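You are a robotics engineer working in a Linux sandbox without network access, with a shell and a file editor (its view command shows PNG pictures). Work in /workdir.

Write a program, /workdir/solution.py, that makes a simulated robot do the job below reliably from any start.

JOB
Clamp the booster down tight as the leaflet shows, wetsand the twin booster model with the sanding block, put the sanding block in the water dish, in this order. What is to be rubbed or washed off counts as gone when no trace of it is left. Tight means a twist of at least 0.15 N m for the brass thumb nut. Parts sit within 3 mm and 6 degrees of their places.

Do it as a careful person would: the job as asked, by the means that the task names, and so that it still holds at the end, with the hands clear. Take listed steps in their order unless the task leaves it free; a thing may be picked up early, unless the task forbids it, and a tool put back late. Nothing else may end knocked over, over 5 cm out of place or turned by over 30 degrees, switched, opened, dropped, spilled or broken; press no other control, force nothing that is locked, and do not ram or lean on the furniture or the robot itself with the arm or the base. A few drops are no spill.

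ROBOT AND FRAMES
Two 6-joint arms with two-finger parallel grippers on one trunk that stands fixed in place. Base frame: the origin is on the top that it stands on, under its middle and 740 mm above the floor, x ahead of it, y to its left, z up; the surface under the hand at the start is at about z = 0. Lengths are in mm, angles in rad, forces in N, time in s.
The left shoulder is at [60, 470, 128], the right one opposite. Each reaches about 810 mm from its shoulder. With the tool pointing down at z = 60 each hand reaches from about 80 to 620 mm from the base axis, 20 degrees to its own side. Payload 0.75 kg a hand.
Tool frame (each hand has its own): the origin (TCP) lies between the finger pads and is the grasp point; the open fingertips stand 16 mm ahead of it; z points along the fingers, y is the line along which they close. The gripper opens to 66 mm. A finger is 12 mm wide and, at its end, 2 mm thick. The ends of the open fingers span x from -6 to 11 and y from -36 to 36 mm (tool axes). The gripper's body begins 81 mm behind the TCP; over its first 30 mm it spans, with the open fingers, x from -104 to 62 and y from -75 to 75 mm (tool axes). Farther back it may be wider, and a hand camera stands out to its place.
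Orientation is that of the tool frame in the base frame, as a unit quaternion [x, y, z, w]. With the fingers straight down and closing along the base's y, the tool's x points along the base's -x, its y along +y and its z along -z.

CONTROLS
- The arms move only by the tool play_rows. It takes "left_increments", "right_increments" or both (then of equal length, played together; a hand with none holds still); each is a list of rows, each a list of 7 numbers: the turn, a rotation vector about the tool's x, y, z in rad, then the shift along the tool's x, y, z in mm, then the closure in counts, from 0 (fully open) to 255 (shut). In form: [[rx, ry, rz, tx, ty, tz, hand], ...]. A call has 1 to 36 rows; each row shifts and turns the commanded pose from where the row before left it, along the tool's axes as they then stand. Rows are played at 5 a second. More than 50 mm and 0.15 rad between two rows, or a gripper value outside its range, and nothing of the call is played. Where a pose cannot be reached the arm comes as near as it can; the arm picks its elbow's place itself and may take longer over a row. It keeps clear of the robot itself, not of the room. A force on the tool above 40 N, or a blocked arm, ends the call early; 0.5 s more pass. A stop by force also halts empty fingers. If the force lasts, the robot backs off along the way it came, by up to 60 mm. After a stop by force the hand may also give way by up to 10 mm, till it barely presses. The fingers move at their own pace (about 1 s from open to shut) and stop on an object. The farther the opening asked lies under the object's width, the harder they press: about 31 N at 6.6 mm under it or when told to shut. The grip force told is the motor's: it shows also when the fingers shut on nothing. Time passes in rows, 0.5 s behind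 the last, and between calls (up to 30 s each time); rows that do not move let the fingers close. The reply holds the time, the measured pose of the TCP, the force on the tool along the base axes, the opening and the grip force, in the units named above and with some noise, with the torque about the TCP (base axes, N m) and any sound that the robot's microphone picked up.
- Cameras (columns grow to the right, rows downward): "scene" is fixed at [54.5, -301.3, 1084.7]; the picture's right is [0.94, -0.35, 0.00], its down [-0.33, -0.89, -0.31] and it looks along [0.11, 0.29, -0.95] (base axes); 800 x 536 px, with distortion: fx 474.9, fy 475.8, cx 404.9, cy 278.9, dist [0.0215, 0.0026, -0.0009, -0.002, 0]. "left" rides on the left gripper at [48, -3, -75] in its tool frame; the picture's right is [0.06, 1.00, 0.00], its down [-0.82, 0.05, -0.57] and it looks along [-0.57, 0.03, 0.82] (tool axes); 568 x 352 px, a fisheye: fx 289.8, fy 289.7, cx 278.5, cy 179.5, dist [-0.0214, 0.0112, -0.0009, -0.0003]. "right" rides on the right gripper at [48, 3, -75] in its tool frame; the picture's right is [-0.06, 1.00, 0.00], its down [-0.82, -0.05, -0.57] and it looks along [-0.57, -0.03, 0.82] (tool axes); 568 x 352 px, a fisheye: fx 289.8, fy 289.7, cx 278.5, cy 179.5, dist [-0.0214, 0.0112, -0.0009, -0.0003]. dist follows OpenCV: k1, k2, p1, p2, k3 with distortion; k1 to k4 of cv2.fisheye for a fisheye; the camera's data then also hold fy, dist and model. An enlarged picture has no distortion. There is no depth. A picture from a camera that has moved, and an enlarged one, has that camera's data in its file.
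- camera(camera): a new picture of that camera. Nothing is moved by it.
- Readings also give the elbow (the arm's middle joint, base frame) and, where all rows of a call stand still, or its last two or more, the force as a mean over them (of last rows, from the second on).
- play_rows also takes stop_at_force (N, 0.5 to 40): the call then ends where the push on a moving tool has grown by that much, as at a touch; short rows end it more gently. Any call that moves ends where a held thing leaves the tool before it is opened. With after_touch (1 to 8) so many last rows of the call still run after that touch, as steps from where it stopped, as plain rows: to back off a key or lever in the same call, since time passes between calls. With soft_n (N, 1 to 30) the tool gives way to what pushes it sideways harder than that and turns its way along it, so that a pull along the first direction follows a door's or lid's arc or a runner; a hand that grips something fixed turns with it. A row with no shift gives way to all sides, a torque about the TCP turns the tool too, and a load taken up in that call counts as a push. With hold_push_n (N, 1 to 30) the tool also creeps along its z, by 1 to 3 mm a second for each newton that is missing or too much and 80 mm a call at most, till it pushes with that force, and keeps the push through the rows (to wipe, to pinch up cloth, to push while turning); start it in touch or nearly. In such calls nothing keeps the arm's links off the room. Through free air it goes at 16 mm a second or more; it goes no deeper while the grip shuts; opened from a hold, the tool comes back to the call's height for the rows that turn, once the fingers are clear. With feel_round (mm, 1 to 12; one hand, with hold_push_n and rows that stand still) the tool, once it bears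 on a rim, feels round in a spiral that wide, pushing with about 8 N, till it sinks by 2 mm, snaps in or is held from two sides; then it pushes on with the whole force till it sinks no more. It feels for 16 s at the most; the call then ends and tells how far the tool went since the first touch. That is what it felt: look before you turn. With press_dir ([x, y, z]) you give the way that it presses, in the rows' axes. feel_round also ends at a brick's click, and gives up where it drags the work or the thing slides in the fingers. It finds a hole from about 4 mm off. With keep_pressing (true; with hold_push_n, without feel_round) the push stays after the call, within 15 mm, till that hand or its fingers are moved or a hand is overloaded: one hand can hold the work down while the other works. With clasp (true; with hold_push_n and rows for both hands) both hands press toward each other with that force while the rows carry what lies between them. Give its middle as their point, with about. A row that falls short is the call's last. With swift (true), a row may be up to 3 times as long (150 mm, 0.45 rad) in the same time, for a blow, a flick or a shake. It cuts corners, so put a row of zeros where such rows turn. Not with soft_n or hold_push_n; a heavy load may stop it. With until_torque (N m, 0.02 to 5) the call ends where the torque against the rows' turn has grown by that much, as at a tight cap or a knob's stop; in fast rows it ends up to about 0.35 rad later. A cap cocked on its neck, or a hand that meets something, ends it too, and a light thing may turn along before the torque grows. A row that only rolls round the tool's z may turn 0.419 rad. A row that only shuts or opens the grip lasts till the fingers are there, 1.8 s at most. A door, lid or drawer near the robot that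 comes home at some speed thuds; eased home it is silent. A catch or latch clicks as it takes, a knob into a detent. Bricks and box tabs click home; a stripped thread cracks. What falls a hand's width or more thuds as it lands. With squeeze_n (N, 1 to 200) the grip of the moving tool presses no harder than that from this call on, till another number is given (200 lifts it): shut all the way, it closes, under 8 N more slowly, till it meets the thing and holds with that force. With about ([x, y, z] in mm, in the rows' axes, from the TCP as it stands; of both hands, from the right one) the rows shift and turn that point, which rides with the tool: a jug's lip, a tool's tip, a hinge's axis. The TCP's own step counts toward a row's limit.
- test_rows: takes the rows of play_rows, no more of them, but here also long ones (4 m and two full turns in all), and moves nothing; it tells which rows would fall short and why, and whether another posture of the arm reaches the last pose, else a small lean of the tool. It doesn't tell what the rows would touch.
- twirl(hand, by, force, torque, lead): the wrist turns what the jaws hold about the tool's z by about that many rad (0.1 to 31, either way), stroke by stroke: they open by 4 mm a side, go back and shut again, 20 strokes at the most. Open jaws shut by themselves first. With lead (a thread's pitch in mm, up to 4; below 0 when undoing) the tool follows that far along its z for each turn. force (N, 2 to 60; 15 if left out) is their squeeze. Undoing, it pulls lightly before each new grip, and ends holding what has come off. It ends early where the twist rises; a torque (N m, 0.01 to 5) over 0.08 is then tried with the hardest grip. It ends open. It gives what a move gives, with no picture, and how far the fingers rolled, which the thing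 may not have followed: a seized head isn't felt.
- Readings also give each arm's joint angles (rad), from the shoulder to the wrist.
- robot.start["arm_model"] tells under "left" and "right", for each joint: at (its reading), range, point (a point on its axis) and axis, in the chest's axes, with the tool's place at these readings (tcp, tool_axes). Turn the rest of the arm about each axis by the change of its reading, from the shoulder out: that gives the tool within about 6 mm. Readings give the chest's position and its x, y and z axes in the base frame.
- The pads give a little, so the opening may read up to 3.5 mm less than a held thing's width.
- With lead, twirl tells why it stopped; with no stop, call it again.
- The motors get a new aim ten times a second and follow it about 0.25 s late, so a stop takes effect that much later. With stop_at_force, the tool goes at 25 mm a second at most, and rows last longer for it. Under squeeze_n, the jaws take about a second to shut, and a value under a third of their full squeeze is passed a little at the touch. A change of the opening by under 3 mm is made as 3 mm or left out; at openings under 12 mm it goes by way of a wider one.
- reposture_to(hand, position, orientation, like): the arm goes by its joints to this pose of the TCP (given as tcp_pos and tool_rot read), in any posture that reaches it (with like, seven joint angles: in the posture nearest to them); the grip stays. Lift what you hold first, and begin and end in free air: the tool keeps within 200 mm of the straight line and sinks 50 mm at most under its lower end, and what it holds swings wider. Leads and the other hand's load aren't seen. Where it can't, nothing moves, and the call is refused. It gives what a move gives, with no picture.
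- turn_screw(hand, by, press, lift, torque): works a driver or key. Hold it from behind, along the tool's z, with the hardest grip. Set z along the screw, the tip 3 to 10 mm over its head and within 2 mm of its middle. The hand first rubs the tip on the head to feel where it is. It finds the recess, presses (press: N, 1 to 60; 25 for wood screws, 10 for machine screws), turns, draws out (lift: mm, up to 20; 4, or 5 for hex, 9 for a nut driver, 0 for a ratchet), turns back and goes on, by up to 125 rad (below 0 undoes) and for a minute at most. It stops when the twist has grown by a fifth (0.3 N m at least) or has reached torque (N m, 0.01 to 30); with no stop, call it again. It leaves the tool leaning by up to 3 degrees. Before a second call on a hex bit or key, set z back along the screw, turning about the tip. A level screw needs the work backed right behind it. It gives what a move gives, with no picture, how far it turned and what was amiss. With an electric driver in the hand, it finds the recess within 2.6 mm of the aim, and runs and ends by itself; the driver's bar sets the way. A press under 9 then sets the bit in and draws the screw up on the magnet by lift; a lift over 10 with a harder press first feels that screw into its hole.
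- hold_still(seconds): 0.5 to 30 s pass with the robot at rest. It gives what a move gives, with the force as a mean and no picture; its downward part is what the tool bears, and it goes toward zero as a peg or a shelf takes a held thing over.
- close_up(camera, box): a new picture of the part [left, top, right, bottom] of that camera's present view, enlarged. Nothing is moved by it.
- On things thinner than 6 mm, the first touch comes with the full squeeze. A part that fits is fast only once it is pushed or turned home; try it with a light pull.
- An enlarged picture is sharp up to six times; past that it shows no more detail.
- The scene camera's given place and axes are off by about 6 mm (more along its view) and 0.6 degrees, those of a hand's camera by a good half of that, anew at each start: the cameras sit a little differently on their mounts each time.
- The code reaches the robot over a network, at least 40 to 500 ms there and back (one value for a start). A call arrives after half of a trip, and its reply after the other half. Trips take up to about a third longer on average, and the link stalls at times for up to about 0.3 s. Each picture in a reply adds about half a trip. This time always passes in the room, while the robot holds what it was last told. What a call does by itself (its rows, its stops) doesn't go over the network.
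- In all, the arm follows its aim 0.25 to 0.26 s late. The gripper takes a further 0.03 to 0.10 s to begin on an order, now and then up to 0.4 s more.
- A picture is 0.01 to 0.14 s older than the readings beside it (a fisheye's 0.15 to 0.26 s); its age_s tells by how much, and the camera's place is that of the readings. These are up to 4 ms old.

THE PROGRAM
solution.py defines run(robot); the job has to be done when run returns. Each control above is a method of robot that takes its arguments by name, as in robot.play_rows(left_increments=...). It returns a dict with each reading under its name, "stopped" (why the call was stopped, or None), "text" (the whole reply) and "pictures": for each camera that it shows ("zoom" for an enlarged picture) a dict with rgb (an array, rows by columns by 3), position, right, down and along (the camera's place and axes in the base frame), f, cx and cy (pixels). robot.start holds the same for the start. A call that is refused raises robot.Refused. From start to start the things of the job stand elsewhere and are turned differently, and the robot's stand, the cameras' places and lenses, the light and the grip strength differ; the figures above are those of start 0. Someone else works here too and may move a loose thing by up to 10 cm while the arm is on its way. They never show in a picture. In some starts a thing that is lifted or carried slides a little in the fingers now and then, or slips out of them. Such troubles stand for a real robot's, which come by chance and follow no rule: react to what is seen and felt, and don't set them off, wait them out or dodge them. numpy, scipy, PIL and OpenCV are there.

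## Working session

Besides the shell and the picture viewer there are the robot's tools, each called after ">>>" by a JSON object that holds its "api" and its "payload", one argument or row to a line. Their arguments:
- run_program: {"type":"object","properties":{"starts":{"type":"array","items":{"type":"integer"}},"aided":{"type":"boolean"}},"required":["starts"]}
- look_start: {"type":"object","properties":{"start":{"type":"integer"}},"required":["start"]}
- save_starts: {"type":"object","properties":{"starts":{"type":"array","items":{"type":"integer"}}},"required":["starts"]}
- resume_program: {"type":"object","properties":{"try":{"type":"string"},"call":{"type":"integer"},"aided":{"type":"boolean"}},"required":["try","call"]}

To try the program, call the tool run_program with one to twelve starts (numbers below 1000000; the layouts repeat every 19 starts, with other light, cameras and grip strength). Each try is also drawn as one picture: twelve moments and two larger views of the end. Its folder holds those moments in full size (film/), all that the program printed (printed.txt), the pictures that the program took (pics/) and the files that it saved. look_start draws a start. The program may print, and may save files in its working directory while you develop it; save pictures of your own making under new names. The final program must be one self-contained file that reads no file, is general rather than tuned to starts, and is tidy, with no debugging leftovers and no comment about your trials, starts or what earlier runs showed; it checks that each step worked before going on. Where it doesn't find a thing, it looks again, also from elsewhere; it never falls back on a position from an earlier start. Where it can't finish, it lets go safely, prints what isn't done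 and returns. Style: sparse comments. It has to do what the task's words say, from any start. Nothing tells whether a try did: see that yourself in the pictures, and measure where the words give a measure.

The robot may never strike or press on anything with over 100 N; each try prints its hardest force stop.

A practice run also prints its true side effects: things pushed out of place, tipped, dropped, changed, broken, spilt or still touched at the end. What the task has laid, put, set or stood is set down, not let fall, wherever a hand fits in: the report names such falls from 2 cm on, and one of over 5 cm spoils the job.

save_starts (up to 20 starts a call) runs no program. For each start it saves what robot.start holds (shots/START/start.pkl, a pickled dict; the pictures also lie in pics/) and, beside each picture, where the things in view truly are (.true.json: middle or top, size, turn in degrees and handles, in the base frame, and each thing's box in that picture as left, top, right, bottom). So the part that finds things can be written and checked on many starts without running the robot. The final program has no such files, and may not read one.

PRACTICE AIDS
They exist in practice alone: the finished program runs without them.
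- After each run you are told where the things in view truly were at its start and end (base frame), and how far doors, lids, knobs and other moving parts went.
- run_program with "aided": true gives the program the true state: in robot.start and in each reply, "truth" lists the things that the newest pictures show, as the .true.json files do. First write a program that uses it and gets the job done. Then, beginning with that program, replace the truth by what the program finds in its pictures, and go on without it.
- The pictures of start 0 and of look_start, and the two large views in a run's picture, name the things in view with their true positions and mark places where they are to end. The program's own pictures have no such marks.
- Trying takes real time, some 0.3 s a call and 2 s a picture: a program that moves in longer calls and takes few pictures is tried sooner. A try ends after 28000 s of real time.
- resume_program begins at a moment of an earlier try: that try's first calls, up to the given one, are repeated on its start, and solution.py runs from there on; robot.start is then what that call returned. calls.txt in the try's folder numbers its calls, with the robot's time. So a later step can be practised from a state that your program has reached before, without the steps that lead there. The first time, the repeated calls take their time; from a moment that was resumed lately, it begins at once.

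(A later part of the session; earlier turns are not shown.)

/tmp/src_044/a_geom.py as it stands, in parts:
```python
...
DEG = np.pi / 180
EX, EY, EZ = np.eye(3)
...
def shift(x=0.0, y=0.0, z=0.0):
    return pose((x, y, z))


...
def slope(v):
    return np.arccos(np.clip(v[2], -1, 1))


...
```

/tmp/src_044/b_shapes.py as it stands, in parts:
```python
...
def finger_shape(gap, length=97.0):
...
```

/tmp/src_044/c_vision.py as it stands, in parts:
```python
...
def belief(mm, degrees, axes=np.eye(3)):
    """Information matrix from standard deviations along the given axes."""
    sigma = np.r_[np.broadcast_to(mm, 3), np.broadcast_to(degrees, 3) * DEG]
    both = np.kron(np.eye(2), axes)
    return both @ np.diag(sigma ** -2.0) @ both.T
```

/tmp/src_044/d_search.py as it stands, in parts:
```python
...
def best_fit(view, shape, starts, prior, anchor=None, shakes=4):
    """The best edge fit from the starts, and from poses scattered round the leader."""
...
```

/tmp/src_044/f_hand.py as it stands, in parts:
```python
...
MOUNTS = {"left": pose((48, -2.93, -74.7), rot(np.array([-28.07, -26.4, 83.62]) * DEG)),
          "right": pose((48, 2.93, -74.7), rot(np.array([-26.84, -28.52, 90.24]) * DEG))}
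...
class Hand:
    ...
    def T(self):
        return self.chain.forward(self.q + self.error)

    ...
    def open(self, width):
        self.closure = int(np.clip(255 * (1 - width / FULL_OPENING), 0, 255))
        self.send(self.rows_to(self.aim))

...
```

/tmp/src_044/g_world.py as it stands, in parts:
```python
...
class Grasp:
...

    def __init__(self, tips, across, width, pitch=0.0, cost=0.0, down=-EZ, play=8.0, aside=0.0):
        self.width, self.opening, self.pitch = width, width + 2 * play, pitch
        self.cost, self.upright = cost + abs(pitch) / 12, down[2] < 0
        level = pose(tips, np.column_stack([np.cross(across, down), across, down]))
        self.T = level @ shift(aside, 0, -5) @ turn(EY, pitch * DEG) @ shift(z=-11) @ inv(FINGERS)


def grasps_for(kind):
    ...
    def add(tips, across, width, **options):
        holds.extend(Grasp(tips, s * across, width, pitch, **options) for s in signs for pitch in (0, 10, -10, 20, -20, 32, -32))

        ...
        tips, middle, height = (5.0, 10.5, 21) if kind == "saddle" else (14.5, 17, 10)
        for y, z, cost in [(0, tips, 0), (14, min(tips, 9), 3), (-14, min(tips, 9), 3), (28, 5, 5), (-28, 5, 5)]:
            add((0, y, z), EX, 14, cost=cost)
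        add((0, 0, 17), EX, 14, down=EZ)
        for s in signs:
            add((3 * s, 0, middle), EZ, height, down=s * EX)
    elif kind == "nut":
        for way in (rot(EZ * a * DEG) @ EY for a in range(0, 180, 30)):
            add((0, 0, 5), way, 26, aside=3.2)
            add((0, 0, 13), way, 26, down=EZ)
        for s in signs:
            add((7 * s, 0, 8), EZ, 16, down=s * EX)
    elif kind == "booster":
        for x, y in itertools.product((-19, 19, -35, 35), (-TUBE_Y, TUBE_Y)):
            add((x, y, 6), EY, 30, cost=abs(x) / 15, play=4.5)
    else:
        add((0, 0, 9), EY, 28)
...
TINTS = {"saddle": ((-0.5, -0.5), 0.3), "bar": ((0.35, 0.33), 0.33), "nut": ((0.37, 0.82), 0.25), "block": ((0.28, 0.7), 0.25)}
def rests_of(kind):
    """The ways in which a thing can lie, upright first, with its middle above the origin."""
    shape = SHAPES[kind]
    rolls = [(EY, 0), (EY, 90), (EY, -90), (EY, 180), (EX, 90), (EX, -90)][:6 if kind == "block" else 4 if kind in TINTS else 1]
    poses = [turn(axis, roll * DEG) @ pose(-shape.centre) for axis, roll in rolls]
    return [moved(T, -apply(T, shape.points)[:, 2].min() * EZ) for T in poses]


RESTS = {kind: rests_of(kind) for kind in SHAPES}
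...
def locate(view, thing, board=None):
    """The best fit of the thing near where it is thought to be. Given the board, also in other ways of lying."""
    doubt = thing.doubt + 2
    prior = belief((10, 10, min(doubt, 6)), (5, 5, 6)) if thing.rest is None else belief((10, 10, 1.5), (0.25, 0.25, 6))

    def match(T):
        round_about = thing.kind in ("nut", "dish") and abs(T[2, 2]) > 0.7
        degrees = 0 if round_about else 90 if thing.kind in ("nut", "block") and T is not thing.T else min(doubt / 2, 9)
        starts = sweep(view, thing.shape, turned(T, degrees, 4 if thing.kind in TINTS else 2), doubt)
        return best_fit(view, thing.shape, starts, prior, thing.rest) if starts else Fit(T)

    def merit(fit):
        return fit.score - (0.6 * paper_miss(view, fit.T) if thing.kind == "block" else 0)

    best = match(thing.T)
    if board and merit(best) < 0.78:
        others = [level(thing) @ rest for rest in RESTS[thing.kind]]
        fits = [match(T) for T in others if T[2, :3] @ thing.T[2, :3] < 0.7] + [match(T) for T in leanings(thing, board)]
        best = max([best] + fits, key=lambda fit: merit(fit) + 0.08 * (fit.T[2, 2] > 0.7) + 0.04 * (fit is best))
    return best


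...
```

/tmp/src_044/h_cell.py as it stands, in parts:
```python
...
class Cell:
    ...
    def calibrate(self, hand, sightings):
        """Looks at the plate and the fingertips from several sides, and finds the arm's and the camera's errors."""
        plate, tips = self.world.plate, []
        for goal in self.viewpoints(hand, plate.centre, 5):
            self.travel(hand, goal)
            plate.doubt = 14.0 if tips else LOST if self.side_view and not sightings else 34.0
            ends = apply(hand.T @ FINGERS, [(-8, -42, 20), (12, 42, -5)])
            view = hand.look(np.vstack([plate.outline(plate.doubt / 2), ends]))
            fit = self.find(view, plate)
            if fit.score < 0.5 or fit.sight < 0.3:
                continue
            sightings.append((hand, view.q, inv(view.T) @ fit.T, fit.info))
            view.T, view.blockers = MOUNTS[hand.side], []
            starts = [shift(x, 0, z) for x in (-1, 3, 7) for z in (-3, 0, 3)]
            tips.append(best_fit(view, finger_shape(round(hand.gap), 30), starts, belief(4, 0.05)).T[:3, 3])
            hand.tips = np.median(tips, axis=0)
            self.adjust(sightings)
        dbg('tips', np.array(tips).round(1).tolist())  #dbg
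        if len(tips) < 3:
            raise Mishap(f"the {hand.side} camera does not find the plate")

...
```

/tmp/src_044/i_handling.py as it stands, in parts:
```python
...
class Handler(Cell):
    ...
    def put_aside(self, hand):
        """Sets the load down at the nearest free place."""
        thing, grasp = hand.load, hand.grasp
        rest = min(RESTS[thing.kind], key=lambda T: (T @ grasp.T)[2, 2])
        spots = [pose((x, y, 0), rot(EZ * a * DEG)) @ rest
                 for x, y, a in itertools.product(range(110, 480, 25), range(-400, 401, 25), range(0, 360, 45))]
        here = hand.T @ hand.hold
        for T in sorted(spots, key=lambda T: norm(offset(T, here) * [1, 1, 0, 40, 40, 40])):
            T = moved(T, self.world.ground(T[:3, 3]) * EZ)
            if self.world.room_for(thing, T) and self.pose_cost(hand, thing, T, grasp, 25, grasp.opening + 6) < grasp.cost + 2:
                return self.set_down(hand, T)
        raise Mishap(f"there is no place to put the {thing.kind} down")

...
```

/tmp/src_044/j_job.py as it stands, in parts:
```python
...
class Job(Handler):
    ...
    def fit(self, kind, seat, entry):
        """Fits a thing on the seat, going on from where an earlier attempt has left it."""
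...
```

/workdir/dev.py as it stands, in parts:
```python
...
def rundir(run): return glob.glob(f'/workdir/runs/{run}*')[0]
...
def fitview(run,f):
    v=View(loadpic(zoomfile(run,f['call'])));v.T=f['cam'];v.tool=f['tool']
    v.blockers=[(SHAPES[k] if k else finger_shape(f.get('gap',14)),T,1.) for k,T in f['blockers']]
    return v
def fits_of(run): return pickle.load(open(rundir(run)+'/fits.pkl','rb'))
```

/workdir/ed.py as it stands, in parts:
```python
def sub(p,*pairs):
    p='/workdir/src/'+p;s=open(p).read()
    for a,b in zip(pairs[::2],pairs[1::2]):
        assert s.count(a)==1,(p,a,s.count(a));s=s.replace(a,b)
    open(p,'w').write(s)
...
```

```bash
cd /workdir && cat src/k_sanding.py src/y_dbg.py src/z_main.py; cat dev.py off.py t32.py t46.py lg.sh ed.py; ls runs | tail -30; df -h /workdir | tail -1
```

```text
# ---------------------------------------------------------------- wet sanding

ZONES = [(y, ends) for y in (TUBE_Y, -TUBE_Y) for ends in ((-40, -8), (22, 44))]
LIGHT_PUSH = 3.7
RUBBING = 3600.0  # push times way for each zone, in N mm


def grain(view, booster):
    """The fine pattern on top of both tubes, unrolled at 3 px a mm, without their seams."""
    strips, seen = unrolled(view, tube_tops(booster, np.arange(-65 * 3, 73 * 3) / 3, np.arange(-30, 31) / 3 / TUBE_R))
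    for strip, mask in zip(strips, seen):
        strip[:] = cv2.GaussianBlur(strip, (0, 0), 0.9) - cv2.GaussianBlur(strip, (0, 0), 4.5)
        strip -= cv2.blur(strip, (36, 1))
        seams = strip[9:-9].mean(0)
        strip[:] = (strip - seams) * mask * ~ndimage.binary_dilation(np.abs(seams) > 0.02, iterations=6)
    return strips.astype(np.float32)


def traces(before, after):
    """For five stretches of each tube, the share of its first specks that is still there."""
    found, full = np.zeros((2, 2, 5))
    for tube, k in np.ndindex(full.shape):
        first, second = before[:, tube, 9:-9, 12 + 78 * k:90 + 78 * k]
        match = cv2.matchTemplate(after[:, tube, :, 78 * k:102 + 78 * k].mean(0), (first + second) / 2, cv2.TM_CCORR)
        found[tube, k], full[tube, k] = match.max(), (first * second).sum()
    dbg('specks', full.round(2).tolist())  #dbg
    return found / np.maximum(full, 0.4 * np.abs(full).mean() + 1e-6)


class Sander(Job):
    def __init__(self, robot):
        super().__init__(robot)
        self.specks, self.due, self.rounds = None, dict.fromkeys(ZONES, RUBBING), 0
        self.facing, self.touch_height = np.eye(4), 4.0

    def photograph(self):
        """Two pictures of the tubes' grain, by the hand that can look most squarely down on them."""
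        booster = self.world.all("booster")[0]
        tops = tube_tops(booster.T, np.linspace(-62, 70, 5), [0]).reshape(-1, 3)

        def squareness(way):
            lens = way[0].lens_at(way[1])
            return (unit(lens.T[:3, 3] - tops)[:, 2] * lens.inside(lens.pixels(tops), 25) * ~lens.hidden(tops)).min()

        for hand in self.hands:
            hand.open(FULL_OPENING)
        spots = [pose(booster.centre * [1, 1, 0], rot(EZ * bearing * DEG)) @ pose((-back, 0, height), DOWN)
                 for bearing, back, height in itertools.product(range(0, 360, 15), range(-10, 200, 30), (150, 190))]
        ways = sorted(((hand, T) for hand in self.hands for T in spots if hand.joints(T, 15, 0.2) is not None), key=squareness)
        hand, goal = next(way for way in ways[::-1] if self.world.clearance(way[1], FULL_OPENING) > 15)
        self.travel(self.use(hand), goal)
        fit = self.find(hand.look(booster.outline(4)), booster)
        if fit.score < 0.35:
            raise Mishap("the booster is not where it was seen")
        views = [hand.look(tube_tops(fit.T, (-68, 76), (-1, 1)).reshape(-1, 3)) for _ in range(2)]
        dbg_snap(views, booster.T, fit.T); dbg('photo', hand.side, squareness((hand, goal)))  #dbg
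        return np.array([grain(view, fit.T) for view in views])

    def on_tube(self, x, y, height=0.0):
        """The block's pose on a tube, a little to the outside to clear the struts between them."""
        return self.world.all("booster")[0].T @ shift(x, y + 2 * np.sign(y), 2 * TUBE_R + height)

    def take_block(self):
        block = self.world.all("block")[0]
        for hand in self.hands:
            if hand.load is block:
                self.check_hold(hand)
                if norm(offset(hand.hold, inv(hand.grasp.T)) * [1, 1, 1, 20, 20, 20]) < 6:
                    return hand
                self.put_aside(hand)
        facings = [np.eye(4), HALF_TURN]
        hand, i = self.fetch(block, [[self.on_tube(x, y) @ facing for y, ends in ZONES for x in ends] for facing in facings], 30)
        self.facing = facings[i]
        return hand

    def in_dish(self, hand):
        """The block's pose on the dish's floor that suits the wrist best."""
        floor = self.world.all("dish")[0].T @ shift(z=DISH_FLOOR)
        poses = [floor @ turn(EZ, a * DEG) for a in range(0, 360, 10)]
        joints = [hand.joints(moved(T @ inv(hand.hold), 70 * EZ), 7, 0.2) for T in poses]
        ways = [(abs(q[5] - hand.q[5]), T) for q, T in zip(joints, poses) if q is not None]
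        if not ways:
            raise Mishap(f"the {hand.side} arm does not reach the dish")
        return min(ways, key=lambda item: item[0])[1]

    def over_dish(self, hand):
        dish = self.world.all("dish")[0]
        self.travel(self.use(hand), moved(self.in_dish(hand) @ inv(hand.hold), 70 * EZ))
        view = hand.look(np.vstack([dish.outline(dish.doubt), apply(hand.T @ hand.hold, hand.load.shape.points)]))
        self.check_hold(hand, view)
        self.observe(hand, dish, view)
        goal = self.in_dish(hand)
        hand.move(moved(goal @ inv(hand.hold), 40 * EZ), 10)
        return goal

    def dip(self, hand):
        goal = self.over_dish(hand) @ inv(hand.hold)
        hand.move(moved(goal, 3 * EZ), 8)
        self.robot.hold_still(seconds=1)
        hand.move(moved(goal, 45 * EZ), 8)

    def rub(self, hand, zone):
        """Short strokes, their height steered by how much more the tool bears than on the same stroke in free air."""
        (y, ends), push, due = zone, LIGHT_PUSH, self.due[zone]

        def tool(x, aside=0.0, height=0.0):
            return self.on_tube(x, y + aside, height) @ self.facing @ inv(hand.hold)

        self.travel(hand, tool(np.mean(ends), height=45))
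        self.sight(hand, np.eye(4))
        inward = unit((hand.chain.shoulder - hand.T[:3, 3]) * [1, 1, 0]) @ self.on_tube(0, 0)[:3, :3]
        # The slant keeps shoulder and elbow sliding, so that their friction is the same on each stroke.
        track = np.linspace(*(ends if inward[0] > 0 else ends[::-1]), 6), np.linspace(-4, 4, 6) * inward[1]
        poses = [tool(*spot) for spot in zip(*track)]
        # Pushed away from the shoulder, the block tends to dig in.
        strokes, pushes, gains = (poses, poses[::-1]), (push, push - 1), (0.4, 0.2)
        clear = (self.touch_height + 5) * EZ
        hand.move(moved(poses[0], clear + 2 * EZ), 7)
        leads, idle, bears = np.tile(clear + EZ, (2, 1)), np.zeros(2), np.zeros(2)
        for number in range(100):
            way = number % 2
            order = [way, 1 - way, way] if due - self.due[zone] > 500 and bears.max() < push + 2 else [way]
            force = hand.stroke([(strokes[k], leads[k]) for k in order])[2]
            miss = offset(strokes[way][-1], hand.T)[:3]
            if number < 6:
                leads[way] += 0.7 * (miss + clear)
                idle[way] = force if number < 4 else (force + idle[way]) / 2
                continue
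            bears[way] = force - idle[way]
            leads[way, :2] = np.clip(leads[way, :2] + 0.4 * miss[:2], -12, 12)
            if bears.max() < 1:
                leads[:, 2] -= 0.6
            else:
                leads[way, 2] += np.clip(gains[way] * (bears[way] - pushes[way]), -1, 3)
                self.due[zone] -= np.clip(bears[order], 0, push).sum() * np.ptp(ends)
            dbg('rub', number, len(order), 'bears %.1f' % bears[way], 'miss', miss, 'lead', leads[way], round(self.due[zone]))  #dbg
            if miss[2] > 8 or self.due[zone] <= 0:
                break
        hand.move(moved(hand.T, 25 * EZ), 8, free=False)
        if self.due[zone] > 0:
            self.touch_height = 4.0
            raise Mishap("the block does not bear on the tube")
        self.touch_height = max(-miss[2], 0)

    def sand(self):
        """Too much rubbing wears through the primer, so only stretches with specks left get a little more."""
        if self.specks is None:
            self.specks = self.photograph()
        for self.rounds in range(self.rounds, 3):
            for zone in ZONES:
                if self.due[zone] > 0:
                    hand = self.take_block()
                    self.dip(hand)
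                    self.rub(hand, zone)
                    checkpoint(self, 'zone')  #dbg
            self.leave_block()
            left = traces(self.specks, self.photograph())
            dbg('traces', (100 * left).round().tolist())  #dbg
            specked = left[:, [[0, 1, 2], [2, 3, 4]]].max(-1).ravel() > 0.35
            if not specked.any():
                return
            self.due = dict(zip(ZONES, specked * RUBBING / 4))
        print("Not done: specks may be left on the booster")

    def block_in_dish(self):
        block, dish = self.world.all("block")[0], self.world.all("dish")[0]
        return norm((block.centre - dish.centre)[:2]) < 28

    def leave_block(self):
        if any(hand.load for hand in self.hands) or not self.block_in_dish():
            hand = self.take_block()
            block, goal = hand.load, self.over_dish(hand)
            hand.move(moved(goal @ inv(hand.hold), 6 * EZ), 6)
            hand.press(2, 10)
            dbg('in dish, above by', self.height_over(hand, goal))  #dbg
            self.release(hand, 60)
            self.observe(hand, block)
        if not self.block_in_dish():
            raise Mishap("the block is not in the dish")
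#dbgfile
import pickle, time, base64
np.set_printoptions(precision=1, suppress=True, linewidth=220)
DBG = dict(calls=0, pics=0, fits=[], job=None, verbose=False, t=0)
def dbg(*a): print(f"[{DBG['calls']}]", *a, file=LOGFILE, flush=True)
LOGFILE = open('log.txt', 'w')
def fmt(T): return f"{T[:3,3]} ypr{Rotation.from_matrix(T[:3,:3]).as_euler('ZYX',degrees=True)}"
def dbg_call(hand, options):
    r = hand.reply
    if r['stopped'] or 'short' in r['text'] or DBG['verbose'] or set(options) - {'until_torque'}:
        extra = [l for l in r['text'].split('\n') if not l.startswith(('t:', 'left_', 'right_', 'chest', 'stops so')) and 'joints allow' not in l]
        if not getattr(hand, 'quiet', 0): dbg(hand.side[0], {k: v for k, v in options.items() if k != 'press_dir'}, 'at', hand.T[:3, 3], 'f', hand.force, 'gap', hand.gap, ' '.join(extra)[:330])
def dbg_view(view, gap=0): view.call = DBG['calls']; view.gap = round(gap)
def dbg_fit(view, thing, fit, *more):
    DBG['fits'].append(dict(call=getattr(view, 'call', DBG['calls']), kind=thing.kind, cam=view.T.copy(), T=fit.T, guess=thing.T.copy(), score=fit.score, tool=getattr(view, 'tool', None), gap=getattr(view, 'gap', 14), blockers=[(next((k for k, s in SHAPES.items() if s is b[0]), None), b[1]) for b in view.blockers]))
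    dbg('fit', thing.kind, f'{fit.score:.2f}/{fit.sight:.2f}', *(more or (fmt(fit.T), 'moved', offset(fit.T, thing.T)[:3])))
class Counted:
    def __init__(s, robot): s.r = robot; s.start = robot.start; s.Refused = robot.Refused
    def __getattr__(s, name):
        def call(**kw):
            DBG['calls'] += 1
            out = getattr(s.r, name)(**kw); DBG['t'] = out.get('t', DBG['t'])
            if 'truth' in out: DBG['truth'] = out['truth']
            return out
        return call
KINDS = {'cradle plate': 'plate', 'twin booster model': 'booster', 'blue saddle': 'saddle', 'orange clamp bar': 'bar', 'brass thumb nut': 'nut', 'sanding block': 'block', 'water dish': 'dish', 'sanding board': 'board'}
def truth_world(world, truth):
    world.things = []
    for t in truth:
        if t['name'] in KINDS:
            th = Thing(KINDS[t['name']], pose((*t['centre'][:2], t['centre'][2] - SHAPES[KINDS[t['name']]].centre[2]), rot(EZ * t['yaw'] * DEG)), 8.0)
            if th.kind == 'board': world.board = th
            else: world.things.append(th)
def checkpoint(job, name):
    w = job.world
    keep = lambda o, skip: {k: v for k, v in vars(o).items() if k not in skip}
    state = dict(calls=DBG['calls'], name=name, board=w.board.T, things=[keep(t, ('shape',)) for t in w.things], job=keep(job, ('robot', 'world', 'hands', 'scene_lens')),
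                 start={k: v for k, v in job.robot.start.items() if k in ('arm_model', 'chest position')}, lens={k: {**p, 'rgb': np.zeros((*p['rgb'].shape[:2], 0))} for k, p in job.robot.start['pictures'].items()},
                 hands=[dict(keep(h, ('robot', 'chain', 'lens', 'load', 'grasp', 'reply')), load=w.things.index(h.load) if h.load else None, grasp=vars(h.grasp) if h.load else None) for h in job.hands])
    pickle.dump(state, open(f"ck_{DBG['calls']}.pkl", 'wb')); dbg('CHECKPOINT', name, 't', DBG['t'], 'cpu', round(time.process_time()))
def restore(robot, make):
    state = pickle.loads(base64.b64decode(RESUME))
    robot.start = {**robot.start, **state['start'], 'pictures': state['lens']}
    job = make(robot); w = job.world; DBG['calls'] = state['calls']
    w.board = Thing('board', state['board'])
    for d in state['things']:
        t = Thing(d['kind'], d['T']); vars(t).update(d); w.things.append(t)
    vars(job).update(state['job'])
    if 'zones' in state['job']: job.specks = None
    if 'calibrated' not in state['job']: job.calibrated = True; job.done -= 1
    for h, d in zip(job.hands, state['hands']):
        vars(h).update(d); h.load = w.things[d['load']] if d['load'] is not None else None
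        if h.load: h.grasp = Grasp((0, 0, 0), EX, 0); vars(h.grasp).update(d['grasp'])
    return job
def dbg_snap(views, T, fitted): pickle.dump(([dict(rgb=v.rgb, T=v.T, f=v.f, c=v.c) for v in views], T, fitted), open(f"snap_{DBG['calls']}.pkl", 'wb'))
def dbg_trouble(name, trouble):
    import traceback
    dbg('MISHAP', name, repr(trouble), '' if isinstance(trouble, Mishap) else traceback.format_exc()[-600:])
    pickle.dump(DBG['fits'], open('fits.pkl', 'wb'))
def dbg_end(): pickle.dump(DBG['fits'], open('fits.pkl', 'wb')); dbg('END t', DBG['t'], 'cpu', round(time.process_time()))
RESUME = None


# ---------------------------------------------------------------- the whole job

def attempt(job, name, step):
    """Does the step. After a mishap it frees the hands, looks again and tries again."""
    for number in range(8):
        try:
            if number:
                job.free_hands()
            if not job.calibrated:
                job.get_bearings()
            if number or job.world.missing():
                job.survey(afresh=number in (3, 5, 7), close=number in (3, 4, 7))
                if not number: checkpoint(job, 'survey')  #dbg
            step()
            return True
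        except Exception as trouble:
            print(f"{name}: {trouble}")
            dbg_trouble(name, trouble)  #dbg
    return False


def run(robot):
    robot = Counted(robot)  #dbg
    job = Sander(robot) if not RESUME else restore(robot, Sander)  #dbg
    #final job = Sander(robot)
    steps = [(f"fitting a {kind}", functools.partial(job.fit, kind, seat, entry)) for kind, seat, entry in SEATS]
    steps += [("sanding", job.sand), ("putting the block in the dish", job.leave_block)]
    for number, (name, step) in enumerate(steps):
        if number < getattr(job, 'done', 0): continue  #dbg
        if not attempt(job, name, step):
            print("Not done:", "; ".join(name for name, _ in steps[number:]))
            break
        job.done = number + 1; checkpoint(job, name)  #dbg
    for hand in job.hands:
            job.free_hands()
            job.park(hand, 0)
    dbg_end()  #dbg
import json,glob,os,sys,pickle,time
import numpy as np
from PIL import Image
np.set_printoptions(precision=2,suppress=True,linewidth=200)
def load_src(pattern='/workdir/src/[a-y]_*.py'):
    src=''.join(open(f).read() for f in sorted(glob.glob(pattern))).replace("open('log.txt', 'w')","__import__('sys').stdout")
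    g={'__name__':'sol'}
    exec(compile(src,'sol','exec'),g)
    return g
globals().update({k:v for k,v in load_src().items() if not k.startswith('__')})
def loadpic(path):
    j=json.load(open(path.replace('.png','.json')))
    j['rgb']=np.array(Image.open(path).convert('RGB'))
    return j
def V(run,n):
    return View(loadpic(glob.glob(f'/workdir/runs/{run}*/pics/{n:03d}_*.png')[0]))
def draw(view,items,k=1,img=None):
    img=cv2.resize(view.rgb,None,fx=k,fy=k,interpolation=cv2.INTER_CUBIC) if img is None else img
    cols=[(255,0,0),(0,255,0),(255,0,255),(0,255,255),(255,255,0)]
    for i,(shape,T) in enumerate(items):
        P,t,w=edge_points(view,shape,T,700)
        for u in view.pixels(apply(T,P)):
            x,y=np.round((u+.5)*k-.5).astype(int)
            img[max(y,0):y+1+(k>1),max(x,0):x+1+(k>1)]=cols[i%5]
    return img
def sheet(imgs,out,cols=3,w=None):
    if w: imgs=[cv2.resize(i,(w,int(i.shape[0]*w/i.shape[1])),interpolation=cv2.INTER_AREA) for i in imgs]
    W=max(i.shape[1] for i in imgs);H=max(i.shape[0] for i in imgs)
    rows=(len(imgs)+cols-1)//cols
    M=np.zeros((H*rows,W*cols,3),np.uint8)
    for k,i in enumerate(imgs): M[(k//cols)*H:(k//cols)*H+i.shape[0],(k%cols)*W:(k%cols)*W+i.shape[1]]=i
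    Image.fromarray(M).save(out)
def rectify(view,T,o,ex,ey,xr,yr,k=10,grid=5):
    xs=np.arange(xr[0],xr[1],1/k);ys=np.arange(yr[1],yr[0],-1/k)
    P=np.array(o,float)+xs[None,:,None]*np.array(ex)+ys[:,None,None]*np.array(ey)
    im=sample(view.rgb,view.pixels(apply(T,P))).copy()
    for x in range(int(np.ceil(xr[0]/grid))*grid,int(xr[1]),grid):
        c=int(round((x-xr[0])*k));im[::4,c]=(255,0,0)
        if x%(2*grid)==0: cv2.putText(im,str(x),(c+2,12),0,.4,(255,0,0),1)
    for y in range(int(np.floor(yr[1]/grid))*grid,int(yr[0]),-grid):
        c=int(round((yr[1]-y)*k));im[min(c,len(im)-1),::4]=(255,0,0)
        if y%(2*grid)==0: cv2.putText(im,str(y),(2,c-2),0,.4,(255,0,0),1)
    return im
def fmt(T):
    return f"p={T[:3,3]} ypr={Rotation.from_matrix(T[:3,:3]).as_euler('ZYX',degrees=True)}"
def plot(series,w=300,h=200,xr=None,yr=None,title='',line=False):
    im=np.full((h,w,3),255,np.uint8)
    X=np.concatenate([np.asarray(s[0],float) for s in series]);Y=np.concatenate([np.asarray(s[1],float) for s in series])
    xr=xr or (X.min(),X.max()+1e-9);yr=yr or (Y.min(),Y.max()+1e-9)
    px=lambda x,y:(int(8+(x-xr[0])/(xr[1]-xr[0])*(w-16)),int(h-8-(y-yr[0])/(yr[1]-yr[0])*(h-24)))
    cv2.line(im,px(xr[0],0),px(xr[1],0),(200,200,200));cv2.line(im,px(0,yr[0]),px(0,yr[1]),(200,200,200))
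    cols=[(220,0,0),(0,150,0),(0,0,220),(200,0,200),(0,160,160),(0,0,0)]
    for k,s in enumerate(series):
        P=[px(x,y) for x,y in zip(s[0],s[1])]
        for p in P: cv2.circle(im,p,2,cols[k%6],-1)
        if line:
            for a,b in zip(P,P[1:]): cv2.line(im,a,b,cols[k%6])
    cv2.putText(im,f'{title} x{xr[0]:.3g}..{xr[1]:.3g} y{yr[0]:.3g}..{yr[1]:.3g}',(2,11),0,.36,(0,0,0));cv2.rectangle(im,(0,0),(w-1,h-1),(0,0,0))
    return im
def rundir(run): return glob.glob(f'/workdir/runs/{run}*')[0]
def zoomfile(run,call):
    calls=[int(l.split()[0]) for l in open(rundir(run)+'/calls.txt') if 'close_up' in l]
    files=sorted(glob.glob(rundir(run)+'/pics/*_zoom.png'),key=lambda p:int(os.path.basename(p).split('_')[0]))
    return dict(zip(calls[::-1],files[::-1]))[call]
def fitview(run,f):
    v=View(loadpic(zoomfile(run,f['call'])));v.T=f['cam'];v.tool=f['tool']
    v.blockers=[(SHAPES[k] if k else finger_shape(f.get('gap',14)),T,1.) for k,T in f['blockers']]
    return v
def fits_of(run): return pickle.load(open(rundir(run)+'/fits.pkl','rb'))
from dev import *
class Fake:
    Refused=Exception
def offline(ck):
    g=restore.__globals__;g['RESUME']=base64.b64encode(open(ck,'rb').read()).decode()
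    r=Fake();r.start=pickle.load(open('shots/1/start.pkl','rb'))
    return restore(r,Sander)
from dev import *
ims=[]
for a in sys.argv[1:]:
    run,call,kind=a.split(':')
    f=[f for f in fits_of(run) if f['call']==int(call) and f['kind']==kind][0]
    v=fitview(run,f)
    im=draw(v,[(SHAPES[kind],f['T']),(SHAPES[kind],f['guess'])],2);cv2.putText(im,a,(5,30),0,1,(255,255,0),2);ims.append(im)
sheet(ims,"v/m.png",3,600)
import re,glob,sys
import numpy as np
for f in sorted(glob.glob(f'runs/{sys.argv[1]}*/log.txt')):
    L=open(f).read().split('\n')
    inn=False;row=''
    for l in L:
        if re.search(r'(direct|via) nut',l): inn=True
        if 'photo' in l or 'direct block' in l: inn=False
        if not inn: continue
        m=re.search(r"\] ([lr]) (\{.*?\}) at \[(.*?)\] f \[(.*?)\]",l)
        if m and 'hold_push' in m[2] and 'until' not in m[2]:
            F=np.array(eval(m[4])); row+=' %s%s%.0f'%(m[1],'FEEL' if 'feel' in m[2] else 'p',np.hypot(*F[:2]))
        m=re.search(r"pressed \[(.*?)\]",l)
        if m: row+='(%s)'%','.join(m[1].split()[:3])
        m=re.search(r"\] nut (\S+) at \[(.*?)\] f \[(.*?)\] twist (\S+) (\S+)",l)
        if m:
            F=np.array(eval(m[3])); P=np.array(m[2].split(),float)
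            if '|' not in row: P0=P; row+=' |'; last=-9
            if float(m[1])-last>2.5: row+=' %.0f:%.0fN/%.0fmm'%(float(m[1]),np.hypot(*F[:2]),np.hypot(*(P-P0)[:2])); last=float(m[1])
            end=m[1]
        if 'MISHAP' in l or 'CHECKPOINT' in l:
            if row: print(f[5:17],row,'END',end if '|' in row else '',l.split('Mishap')[-1][:40] if 'MISHAP' in l else '')
            row=''
#!/bin/bash
grep -v -E "candidate|survey|adjust|tips" runs/$1*/log.txt | sed -E 's/ypr//; s/ +/ /g; s/the commanded pose now.*//; s/\[ /[/g' | grep -v -E "${2:-zzzz}" | cut -c1-${3:-180}
def sub(p,*pairs):
    p='/workdir/src/'+p;s=open(p).read()
    for a,b in zip(pairs[::2],pairs[1::2]):
        assert s.count(a)==1,(p,a,s.count(a));s=s.replace(a,b)
    open(p,'w').write(s)
def block(p,start,end,new):
    p='/workdir/src/'+p;s=open(p).read();a=s.index(start);b=s.index(end,a+1) if end else len(s)
    open(p,'w').write(s[:a]+new+s[b:])
042_start109
042_start13
042_start2
042_start202
042_start222
042_start223
043_start109
043_start114
043_start115
043_start117
043_start118
043_start119
043_start123
043_start130
043_start131
043_start132
043_start202
043_start222
044_start305
044_start306
044_start307
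044_start308
044_start311
044_start312
044_start314
044_start315
044_start316
044_start317
044_start318
044_start319
/dev/vda        252G  5.5G   76G   7% /
```

```bash
cd /workdir && grep -h "tips" runs/044*/log.txt | cut -c1-200; grep -n "adjust\|tips" runs/044_start317/log.txt | cut -c1-200 | head -20
```

```text
[41] tips [[4.3, -1.4, 4.6], [4.3, -1.4, 4.7], [4.3, -1.4, 4.7], [4.3, -1.4, 4.7], [4.3, -1.4, 4.7]]
[65] tips [[5.2, -2.2, -4.6], [5.2, -2.1, -4.4], [5.2, -2.1, -4.5], [5.2, -2.1, -4.4], [5.2, -2.1, -4.5]]
[37] tips [[2.8, -3.6, 0.0], [2.9, -3.7, -0.1], [2.8, -3.6, 0.1], [2.8, -3.6, 0.2], [2.8, -3.6, -0.0]]
[60] tips [[4.9, -2.0, -2.9], [4.9, -2.0, -2.9], [4.9, -2.0, -2.7], [4.8, -2.0, -2.7], [4.9, -2.0, -2.7]]
[37] tips [[7.2, -0.9, -1.2], [7.2, -0.9, -1.1], [7.2, -0.9, -1.2], [7.3, -0.9, -1.1], [7.3, -0.9, -1.1]]
[61] tips [[4.6, 1.0, 5.3], [4.6, 1.0, 5.5], [4.6, 1.0, 5.4], [4.6, 1.0, 5.4], [4.6, 1.0, 5.3]]
[42] tips [[8.5, -2.2, -3.1], [8.4, -2.2, -2.9], [8.4, -2.2, -3.1], [8.4, -2.2, -3.1], [8.4, -2.2, -3.0]]
[66] tips [[4.8, 1.8, 4.6], [4.8, 1.7, 4.5], [4.7, 1.8, 4.9], [4.7, 1.8, 4.8], [4.8, 1.8, 4.9]]
[40] tips [[4.8, -0.5, -3.9], [4.7, -0.6, -5.3], [5.0, -0.6, -3.6], [4.8, -0.7, -4.4], [5.0, -0.6, -3.8]]
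[64] tips [[8.3, -2.1, -6.1], [8.3, -2.1, -6.2], [8.3, -2.1, -6.2], [8.3, -2.1, -6.3]]
[41] tips [[4.9, 1.1, -4.6], [4.9, 1.1, -4.4], [4.9, 1.0, -4.6], [4.9, 1.1, -4.5], [4.9, 1.1, -4.4]]
[65] tips [[3.2, -2.5, 5.7], [3.1, -2.5, 5.8], [3.1, -2.5, 5.8], [3.2, -2.5, 5.8], [3.1, -2.4, 5.8]]
[39] tips [[5.9, 1.0, -0.4], [5.9, 1.0, -0.2], [5.9, 1.0, -0.2], [5.9, 1.0, -0.2], [5.8, 1.1, -0.2]]
[63] tips [[-0.3, -1.9, 3.8], [-0.4, -1.9, 4.0], [-0.4, -1.8, 4.0], [-0.4, -1.8, 4.0], [-0.4, -1.8, 4.0]]
[39] tips [[2.9, -1.1, -1.2], [2.9, -1.1, -1.1], [2.8, -1.1, -1.2], [2.8, -1.1, -1.1], [2.8, -1.1, -1.2]]
[63] tips [[3.3, -1.6, 3.9], [3.3, -1.6, 3.9]]
[104] tips [[2.9, -1.1, -1.2], [2.9, -1.1, -1.1], [2.8, -1.1, -1.1], [2.8, -1.1, -1.1], [2.8, -1.1, -1.2]]
[128] tips [[3.3, -1.6, 4.0], [3.3, -1.6, 4.0], [3.3, -1.6, 4.0], [3.3, -1.6, 3.9], [3.3, -1.6, 3.8]]
[41] tips [[3.0, -1.7, 7.9], [3.0, -1.7, 8.0], [2.9, -1.7, 7.9], [3.0, -1.7, 7.9], [3.0, -1.7, 7.9]]
[65] tips [[4.2, -1.3, 0.8], [4.2, -1.2, 1.0], [4.2, -1.3, 1.0], [4.2, -1.2, 1.0], [4.2, -1.2, 1.0]]
[40] tips [[-1.5, -2.6, 2.6], [6.4, -2.4, -14.1], [-0.2, -3.5, -0.0], [3.3, -5.2, -7.3], [-1.5, -2.7, 3.0]]
[64] tips [[2.1, -2.9, 4.8], [2.0, -2.9, 5.2], [2.1, -3.0, 5.1], [2.0, -3.0, 5.2], [2.1, -2.9, 5.0]]
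[40] tips [[-0.5, -1.8, 5.0], [-0.5, -1.8, 5.3], [-0.5, -1.8, 5.1], [-0.5, -1.8, 5.2], [-0.5, -1.8, 5.2]]
[64] tips [[5.2, -1.4, -3.1], [5.2, -1.4, -2.7], [5.2, -1.3, -2.8], [5.2, -1.3, -2.9], [5.2, -1.3, -2.9]]
[41] tips [[-1.6, -3.9, 5.8], [-1.7, -3.9, 5.9], [-1.7, -4.0, 5.9], [-1.7, -3.9, 5.9], [-1.7, -3.9, 5.8]]
[65] tips [[0.3, 2.8, -0.4], [0.3, 2.8, -0.4], [0.3, 2.9, -0.4], [0.3, 2.8, -0.4], [0.3, 2.8, -0.4]]
7:[24] adjust [ 0.1  1.   0.4 -1.1 -1.   0.4] plate [307.9   1.1   8.3] ypr[89.9  0.   0.2] rms 0.11
9:[28] adjust [ 0.   0.4 -0.1 -1.2 -0.4 -1. ] plate [313.1   1.2   7.9] ypr[91.3 -0.3 -0.4] rms 0.67
11:[32] adjust [-0.   0.6  0.5 -0.7  0.4 -0.8] plate [307.   -4.5   8.5] ypr[91.   0.4  1. ] rms 1.69
13:[36] adjust [ 0.   0.3  0.2 -0.8  0.5 -0.2] plate [308.7  -2.5   8.3] ypr[90.5  0.2  0.7] rms 1.24
15:[40] adjust [ 0.   0.8  0.2 -0.8  0.3 -0.5] plate [309.3  -2.8   8.6] ypr[90.8  0.2  0.8] rms 1.66
16:[40] tips [[-1.5, -2.6, 2.6], [6.4, -2.4, -14.1], [-0.2, -3.5, -0.0], [3.3, -5.2, -7.3], [-1.5, -2.7, 3.0]]
18:[48] adjust [ 0.9  0.8  0.2 -0.8  0.3 -0.5] plate [302.2   0.9   8.4] ypr[91.6  0.3  0.7] rms 1.53
20:[52] adjust [ 0.7  0.7  0.2 -0.9  0.1 -0.4] plate [305.2   0.4   8.5] ypr[91.3  0.2  0.4] rms 1.57
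22:[56] adjust [ 0.8  0.8  0.1 -0.9  0.1 -0.3] plate [305.1   1.    8.3] ypr[91.2  0.2  0.3] rms 1.55
24:[60] adjust [ 0.8  0.8  0.1 -0.9  0.1 -0.2] plate [305.2   1.5   8.5] ypr[91.1  0.1  0.5] rms 1.49
26:[64] adjust [ 0.7  0.9  0.1 -1.   0.1 -0.1] plate [306.1   1.1   8.3] ypr[91.   0.2  0.3] rms 1.53
27:[64] tips [[2.1, -2.9, 4.8], [2.0, -2.9, 5.2], [2.1, -3.0, 5.1], [2.0, -3.0, 5.2], [2.1, -2.9, 5.0]]
```

```bash
cd /workdir && cat > t47.py <<'EOF'
from dev import *
import re
for run in sys.argv[1:]:
    log=open(rundir(run)+'/log.txt').read()
    last=[int(x) for x in re.findall(r'\[(\d+)\] tips',log)]
    F=[f for f in fits_of(run) if f['kind']=='plate' and f['call']<=last[-1] and f['score']>0.5]
    for f in F:
        side='right' if sum(f['call']>l for l in last)%2==0 else 'left'
        v=fitview(run,f); v.T,v.blockers=MOUNTS[side],[]
        out=[]
        t0=time.time()
        starts=[shift(x,y,z) for x in (-1,3,7) for y in (-3,0,3) for z in (-5,0,5)]
        b=best_fit(v,finger_shape(f['gap'],30),starts,belief(4,0.05))
        print(run,side,f['call'],f['gap'],b.T[:3,3].round(1),round(b.score,2),round(b.sight,2),round(time.time()-t0,1))
EOF
python t47.py 044_start317 043_start123 044_start311 044_start319
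```

```text
044_start317 right 24 66 [ 3.3 -5.3 -7.4] 0.78 1.0 0.3
044_start317 right 28 66 [ 3.3 -5.3 -7.3] 0.86 0.96 0.4
044_start317 right 32 66 [ 3.2 -5.2 -7.3] 0.9 0.85 0.4
044_start317 right 36 66 [ 3.3 -5.2 -7.3] 0.86 0.96 0.3
044_start317 right 40 66 [ 3.3 -5.3 -7.3] 0.87 0.98 0.3
044_start317 left 48 66 [ 2.1 -2.9  4.8] 0.83 1.0 0.3
044_start317 left 52 66 [ 2.  -2.9  5.2] 0.85 0.96 0.4
044_start317 left 56 66 [ 2.1 -3.   5.1] 0.84 1.0 0.3
044_start317 left 60 66 [ 2.  -3.   5.2] 0.86 0.89 0.3
044_start317 left 64 66 [ 2.1 -2.9  5. ] 0.83 0.98 0.3
043_start123 right 25 66 [ 4.6  4.5 -4.6] 0.75 0.9 0.3
043_start123 right 29 66 [ 4.6  4.4 -4.8] 0.9 1.0 0.3
043_start123 right 33 66 [ 4.6  4.5 -4.8] 0.92 1.0 0.3
043_start123 right 37 66 [ 4.6  4.5 -4.8] 0.95 0.87 0.3
043_start123 right 41 66 [ 4.6  4.5 -4.8] 0.94 0.99 0.3
043_start123 left 49 66 [ 5.1 -2.7 -4.3] 0.86 1.0 0.3
043_start123 left 53 66 [ 5.1 -2.7 -4.2] 0.87 0.88 0.3
043_start123 left 57 66 [ 5.1 -2.7 -4.3] 0.86 0.88 0.3
043_start123 left 61 66 [ 5.1 -2.7 -4.3] 0.92 0.88 0.4
043_start123 left 65 66 [ 5.1 -2.6 -4.2] 0.87 0.89 0.4
044_start311 right 24 66 [ 4.8 -0.5 -3.9] 0.7 1.0 0.3
044_start311 right 28 66 [ 4.7 -0.7 -5.3] 0.71 0.98 0.3
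044_start311 right 32 66 [ 5.  -0.6 -3.7] 0.71 0.95 0.4
044_start311 right 36 66 [ 4.8 -0.7 -4.4] 0.7 0.93 0.4
044_start311 right 40 66 [ 5.  -0.6 -3.8] 0.68 0.86 0.3
044_start311 left 52 66 [ 8.3 -2.1 -6.1] 0.81 0.8 0.4
044_start311 left 56 66 [ 8.3 -2.1 -6.2] 0.87 0.97 0.4
044_start311 left 60 66 [ 8.3 -2.1 -6.2] 0.84 0.87 0.3
044_start311 left 64 66 [ 8.3 -2.1 -6.3] 0.81 0.98 0.3
044_start319 right 24 66 [-1.6 -3.9  5.8] 0.84 1.0 0.3
044_start319 right 29 66 [-1.7 -3.9  5.9] 0.9 1.0 0.3
044_start319 right 33 66 [-1.7 -4.   5.9] 0.87 1.0 0.3
044_start319 right 37 66 [-1.7 -3.9  5.9] 0.93 0.93 0.3
044_start319 right 41 66 [-1.7 -3.9  5.8] 0.91 0.98 0.3
044_start319 left 49 66 [ 0.3  2.8 -0.4] 0.89 1.0 0.3
044_start319 left 53 66 [ 0.3  2.8 -0.4] 0.89 0.89 0.3
044_start319 left 57 66 [ 0.3  2.9 -0.4] 0.88 0.88 0.4
044_start319 left 61 66 [ 0.3  2.8 -0.4] 0.95 0.89 0.3
044_start319 left 65 66 [ 0.3  2.8 -0.4] 0.87 0.97 0.3
```

```bash
cd /workdir && python - <<'EOF'
from ed import sub, block
sub('h_cell.py',"starts = [shift(x, 0, z) for x in (-1, 3, 7) for z in (-3, 0, 3)]",
    "starts = [shift(*spot) for spot in itertools.product((-3, 1, 5, 9), (-6, -3, 0, 3, 6), (-6, 0, 6))]")
sub('g_world.py',"""    rolls = [(EY, 0), (EY, 90), (EY, -90), (EY, 180), (EX, 90), (EX, -90)][:6 if kind == "block" else 4 if kind in TINTS else 1]
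""","""    rolls = [(EY, roll) for roll in ((0, 90, -90, 180) if kind in TINTS else (0,))]
    rolls += {"block": [(EX, 90), (EX, -90)], "nut": [(EY, 42), (EY, -42)]}.get(kind, [])
""",
"and abs(T[2, 2]) > 0.7\n","and abs(T[2, 2]) > 0.9\n",
"if T[2, :3] @ thing.T[2, :3] < 0.7]","if T[2, :3] @ thing.T[2, :3] < 0.9]",
"0.08 * (fit.T[2, 2] > 0.7)","0.08 * (fit.T[2, 2] > 0.9)",
"add((0, 0, 5), way, 26, aside=3.2)","add((0, 0, 5), way, 26)",
", play=8.0, aside=0.0):",", play=8.0):",
"level @ shift(aside, 0, -5)","level @ shift(z=-5)")
sub('i_handling.py',"rest = min(RESTS[thing.kind], key=lambda T: (T @ grasp.T)[2, 2])",
    "rest = next(T for T in RESTS[thing.kind] if slope(-(T @ grasp.T)[:3, 2]) < 35 * DEG)")
EOF
grep -n "fit nut\|MISHAP" runs/044_start317/log.txt | sed -E 's/ +/ /g' | cut -c1-170 | head -60
```

```text
118:[185] MISHAP fitting a saddle Mishap('the saddle is not where it was seen') 
224:[381] fit nut 0.79/0.80 [ 439.6 -110.6 9.3] ypr[0.7 0.8 1.1] moved [ 3.2 -3.3 2. ]
225:[383] fit nut 0.78/0.80 [ 439.8 -110.7 8.5] ypr[1.7 0.9 1.2] moved [ 0.1 0.1 -0.6]
229:[390] MISHAP fitting a nut Mishap('the nut is not in the fingers') 
237:[418] fit nut 0.80/0.80 [ 449.2 -107. 9. ] ypr[1.3 0.6 1.2] moved [ 3. -3.4 1.7]
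238:[420] fit nut 0.80/0.80 [ 449.6 -106.9 8.3] ypr[0.6 0.9 1.2] moved [ 0.4 0.2 -0.5]
242:[430] fit nut 0.66/0.64 hold [-0. -1.7 0.1 -2.2 -0.8 0. ]
243:[434] fit nut 0.59/0.64 hold [-0.1 -1.8 0.3 -1.9 -1. -0.1]
245:[436] fit nut 0.57/0.64 hold [-0.2 -1.8 0.4 -1.8 -1.2 -0. ]
275:[480] MISHAP fitting a nut Mishap('the nut is not between the fingers') 
277:[503] fit nut 0.70/0.80 [311.3 -88.8 83.6] ypr[93. 0.3 1.3] moved [2. 3.4 1.8]
278:[505] fit nut 0.68/0.79 [311.6 -88.5 82.8] ypr[92.3 0.3 1.3] moved [ 0.3 0.3 -0.8]
285:[512] MISHAP fitting a nut Mishap('the nut is not between the fingers') 
337:[590] fit nut 0.67/0.81 [312.5 -86.3 83.6] ypr[95.2 -0. 1.5] moved [2.6 3.2 1.5]
338:[592] fit nut 0.65/0.79 [312.5 -86. 82.8] ypr[96. -0.2 1.4] moved [ 0. 0.4 -0.8]
354:[610] fit nut 0.68/0.81 [ 394.2 -368. 11.7] ypr[ 1.2 -0.4 -0.1] moved [-9.3 -2.3 4.4]
355:[612] fit nut 0.71/0.80 [ 393.9 -368.6 10.8] ypr[ 2.3 -0.9 -0.1] moved [-1. -0.4 1.3]
359:[620] fit nut 0.65/0.63 hold [ 0.3 -2. -0.4 -2. -0.3 0. ]
361:[622] MISHAP fitting a nut Mishap('the right arm was stopped on its way') 
369:[651] fit nut 0.44/0.81 [ 387.9 -274.9 10.6] ypr[-29.6 -6.2 0.7] moved [ 15.2 -10.8 -11.3]
371:[656] fit nut 0.45/0.84 [ 388.9 -274.8 22.8] ypr[-34.9 -75.1 4.4] moved [ 2. -1.1 14. ]
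373:[661] fit nut 0.49/0.81 [ 388.6 -275.4 10.5] ypr[-32.4 -5.3 5.7] moved [ -0.3 -0.5 -12.3]
375:[666] fit nut 0.45/0.84 [ 388.8 -274.6 23. ] ypr[-38.2 -74.7 7.6] moved [ 1.5 0.2 14.5]
377:[671] fit nut 0.49/0.81 [ 388.5 -275.6 10.1] ypr[-33.4 -6. 5.4] moved [ -0.2 -0.9 -12.9]
379:[676] fit nut 0.44/0.83 [ 389.1 -274.8 21.8] ypr[-36.8 -73.4 3.4] moved [ 2. 0. 13.8]
380:[676] MISHAP fitting a nut Mishap('no hand can bring the nut to its place') 
382:[685] fit nut 0.43/0.80 [ 387. -275.2 11.1] ypr[-29.9 -5.8 -1.4] moved [ -5.9 2. -10.2]
384:[690] fit nut 0.46/0.84 [ 388.9 -274.7 23.1] ypr[-36. -75.2 5.5] moved [ 2.6 -0.9 13.7]
386:[695] fit nut 0.50/0.81 [ 388.6 -275.3 10.3] ypr[-33.4 -5.5 5.6] moved [ -0.3 -0.5 -12.8]
388:[700] fit nut 0.44/0.84 [ 389. -274.3 22.9] ypr[-31.2 -74.1 1.1] moved [ 1.8 0.4 14.5]
390:[705] fit nut 0.51/0.81 [ 388.6 -275.4 10.8] ypr[-31.2 -4.8 5.1] moved [ -0.5 -1.1 -12.2]
392:[710] fit nut 0.45/0.84 [ 388.7 -274.5 23. ] ypr[-30.3 -74.2 0.7] moved [ 1.4 0.5 13.8]
393:[710] MISHAP fitting a nut Mishap('no hand can bring the nut to its place') 
476:[857] fit nut 0.44/0.81 [ 388.1 -275.5 9.7] ypr[-28.9 -8. -2.1] moved [ 15.5 -11.3 -12.2]
478:[862] fit nut 0.45/0.84 [ 388.9 -274.5 22.9] ypr[-33.8 -74.5 4. ] moved [ 1.8 -0.6 14.8]
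480:[867] fit nut 0.50/0.81 [ 388.5 -275.3 10.5] ypr[-31. -5.4 6. ] moved [ -0.4 -0.8 -12.4]
482:[872] fit nut 0.45/0.84 [ 388.9 -274.5 23.1] ypr[-31.6 -74.3 2. ] moved [ 1.8 0.4 14.5]
484:[877] fit nut 0.43/0.81 [ 387. -275. 11.5] ypr[-28.9 -5.5 1.8] moved [-6. 2.1 -9.8]
486:[882] fit nut 0.46/0.84 [ 388.9 -274.5 23.1] ypr[-31.9 -75.6 2. ] moved [ 2.8 -0.9 14.9]
487:[882] MISHAP fitting a nut Mishap('no hand can bring the nut to its place') 
489:[891] fit nut 0.49/0.81 [ 389. -275.4 10.5] ypr[-32.9 -5.4 5. ] moved [ 0.1 -0.8 -12.6]
491:[896] fit nut 0.45/0.84 [ 388.8 -274.5 23. ] ypr[-28.1 -74.4 -1.2] moved [ 1.1 0.4 14.1]
493:[901] fit nut 0.51/0.82 [ 389.4 -274.3 12.7] ypr[-31.7 -2.7 14.3] moved [ 0.6 0.2 -10.3]
495:[906] fit nut 0.45/0.84 [ 389. -274.7 22.7] ypr[-34. -74.1 3.8] moved [ 1.6 0.4 13.2]
497:[911] fit nut 0.44/0.81 [ 387.2 -274.7 11.5] ypr[-29.3 -5.5 1.7] moved [-5.8 2.4 -9.8]
499:[916] fit nut 0.45/0.84 [ 389. -274.7 23. ] ypr[-34.7 -74.9 4.6] moved [ 2.6 -1.3 14.5]
500:[916] MISHAP fitting a nut Mishap('no hand can bring the nut to its place') 
517:[952] fit nut 0.44/0.81 [ 388.1 -275.3 10.1] ypr[-28.8 -7.7 -2.1] moved [ 15.4 -11.1 -11.8]
519:[957] fit nut 0.45/0.84 [ 388.9 -274.9 23. ] ypr[-32.4 -75.1 2.4] moved [ 1.9 -1.2 14.5]
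521:[962] fit nut 0.50/0.81 [ 388.7 -275.3 10.5] ypr[-32. -5.6 5.2] moved [ -0.1 -0.5 -12.5]
523:[967] fit nut 0.45/0.84 [ 388.9 -274.6 22.9] ypr[-33.8 -73.9 4. ] moved [ 1.5 0.3 13.8]
525:[972] fit nut 0.44/0.81 [ 387. -275. 11.] ypr[-28. -6.6 -1. ] moved [ -5.9 2.2 -10.3]
527:[977] fit nut 0.45/0.84 [ 389. -275. 22.9] ypr[-36. -74.9 5.5] moved [ 2.9 -1.6 14.3]
528:[977] MISHAP fitting a nut Mishap('no hand can bring the nut to its place') 
530:[986] fit nut 0.50/0.81 [ 388.7 -275.5 10.2] ypr[-33.6 -5.6 5.5] moved [ -0.3 -0.5 -12.7]
532:[991] fit nut 0.44/0.84 [ 388.5 -274.8 22.6] ypr[-38.6 -74.1 6.9] moved [ 1.3 0.3 13.9]
534:[996] fit nut 0.43/0.81 [ 386.7 -275. 10.9] ypr[-28.9 -6.5 -0.5] moved [ -5.8 2.2 -10.4]
536:[1001] fit nut 0.45/0.84 [ 389. -274.4 23.1] ypr[-33.8 -75.3 3.4] moved [ 3.1 -1.1 15.1]
538:[1006] fit nut 0.49/0.81 [ 388.3 -275.8 10.3] ypr[-30. -5.6 3.2] moved [ -0.7 -1.3 -12.8]
540:[1011] fit nut 0.45/0.84 [ 388.9 -274.7 22.8] ypr[-31.5 -74.8 1.9] moved [ 1.7 0.2 14.3]
```

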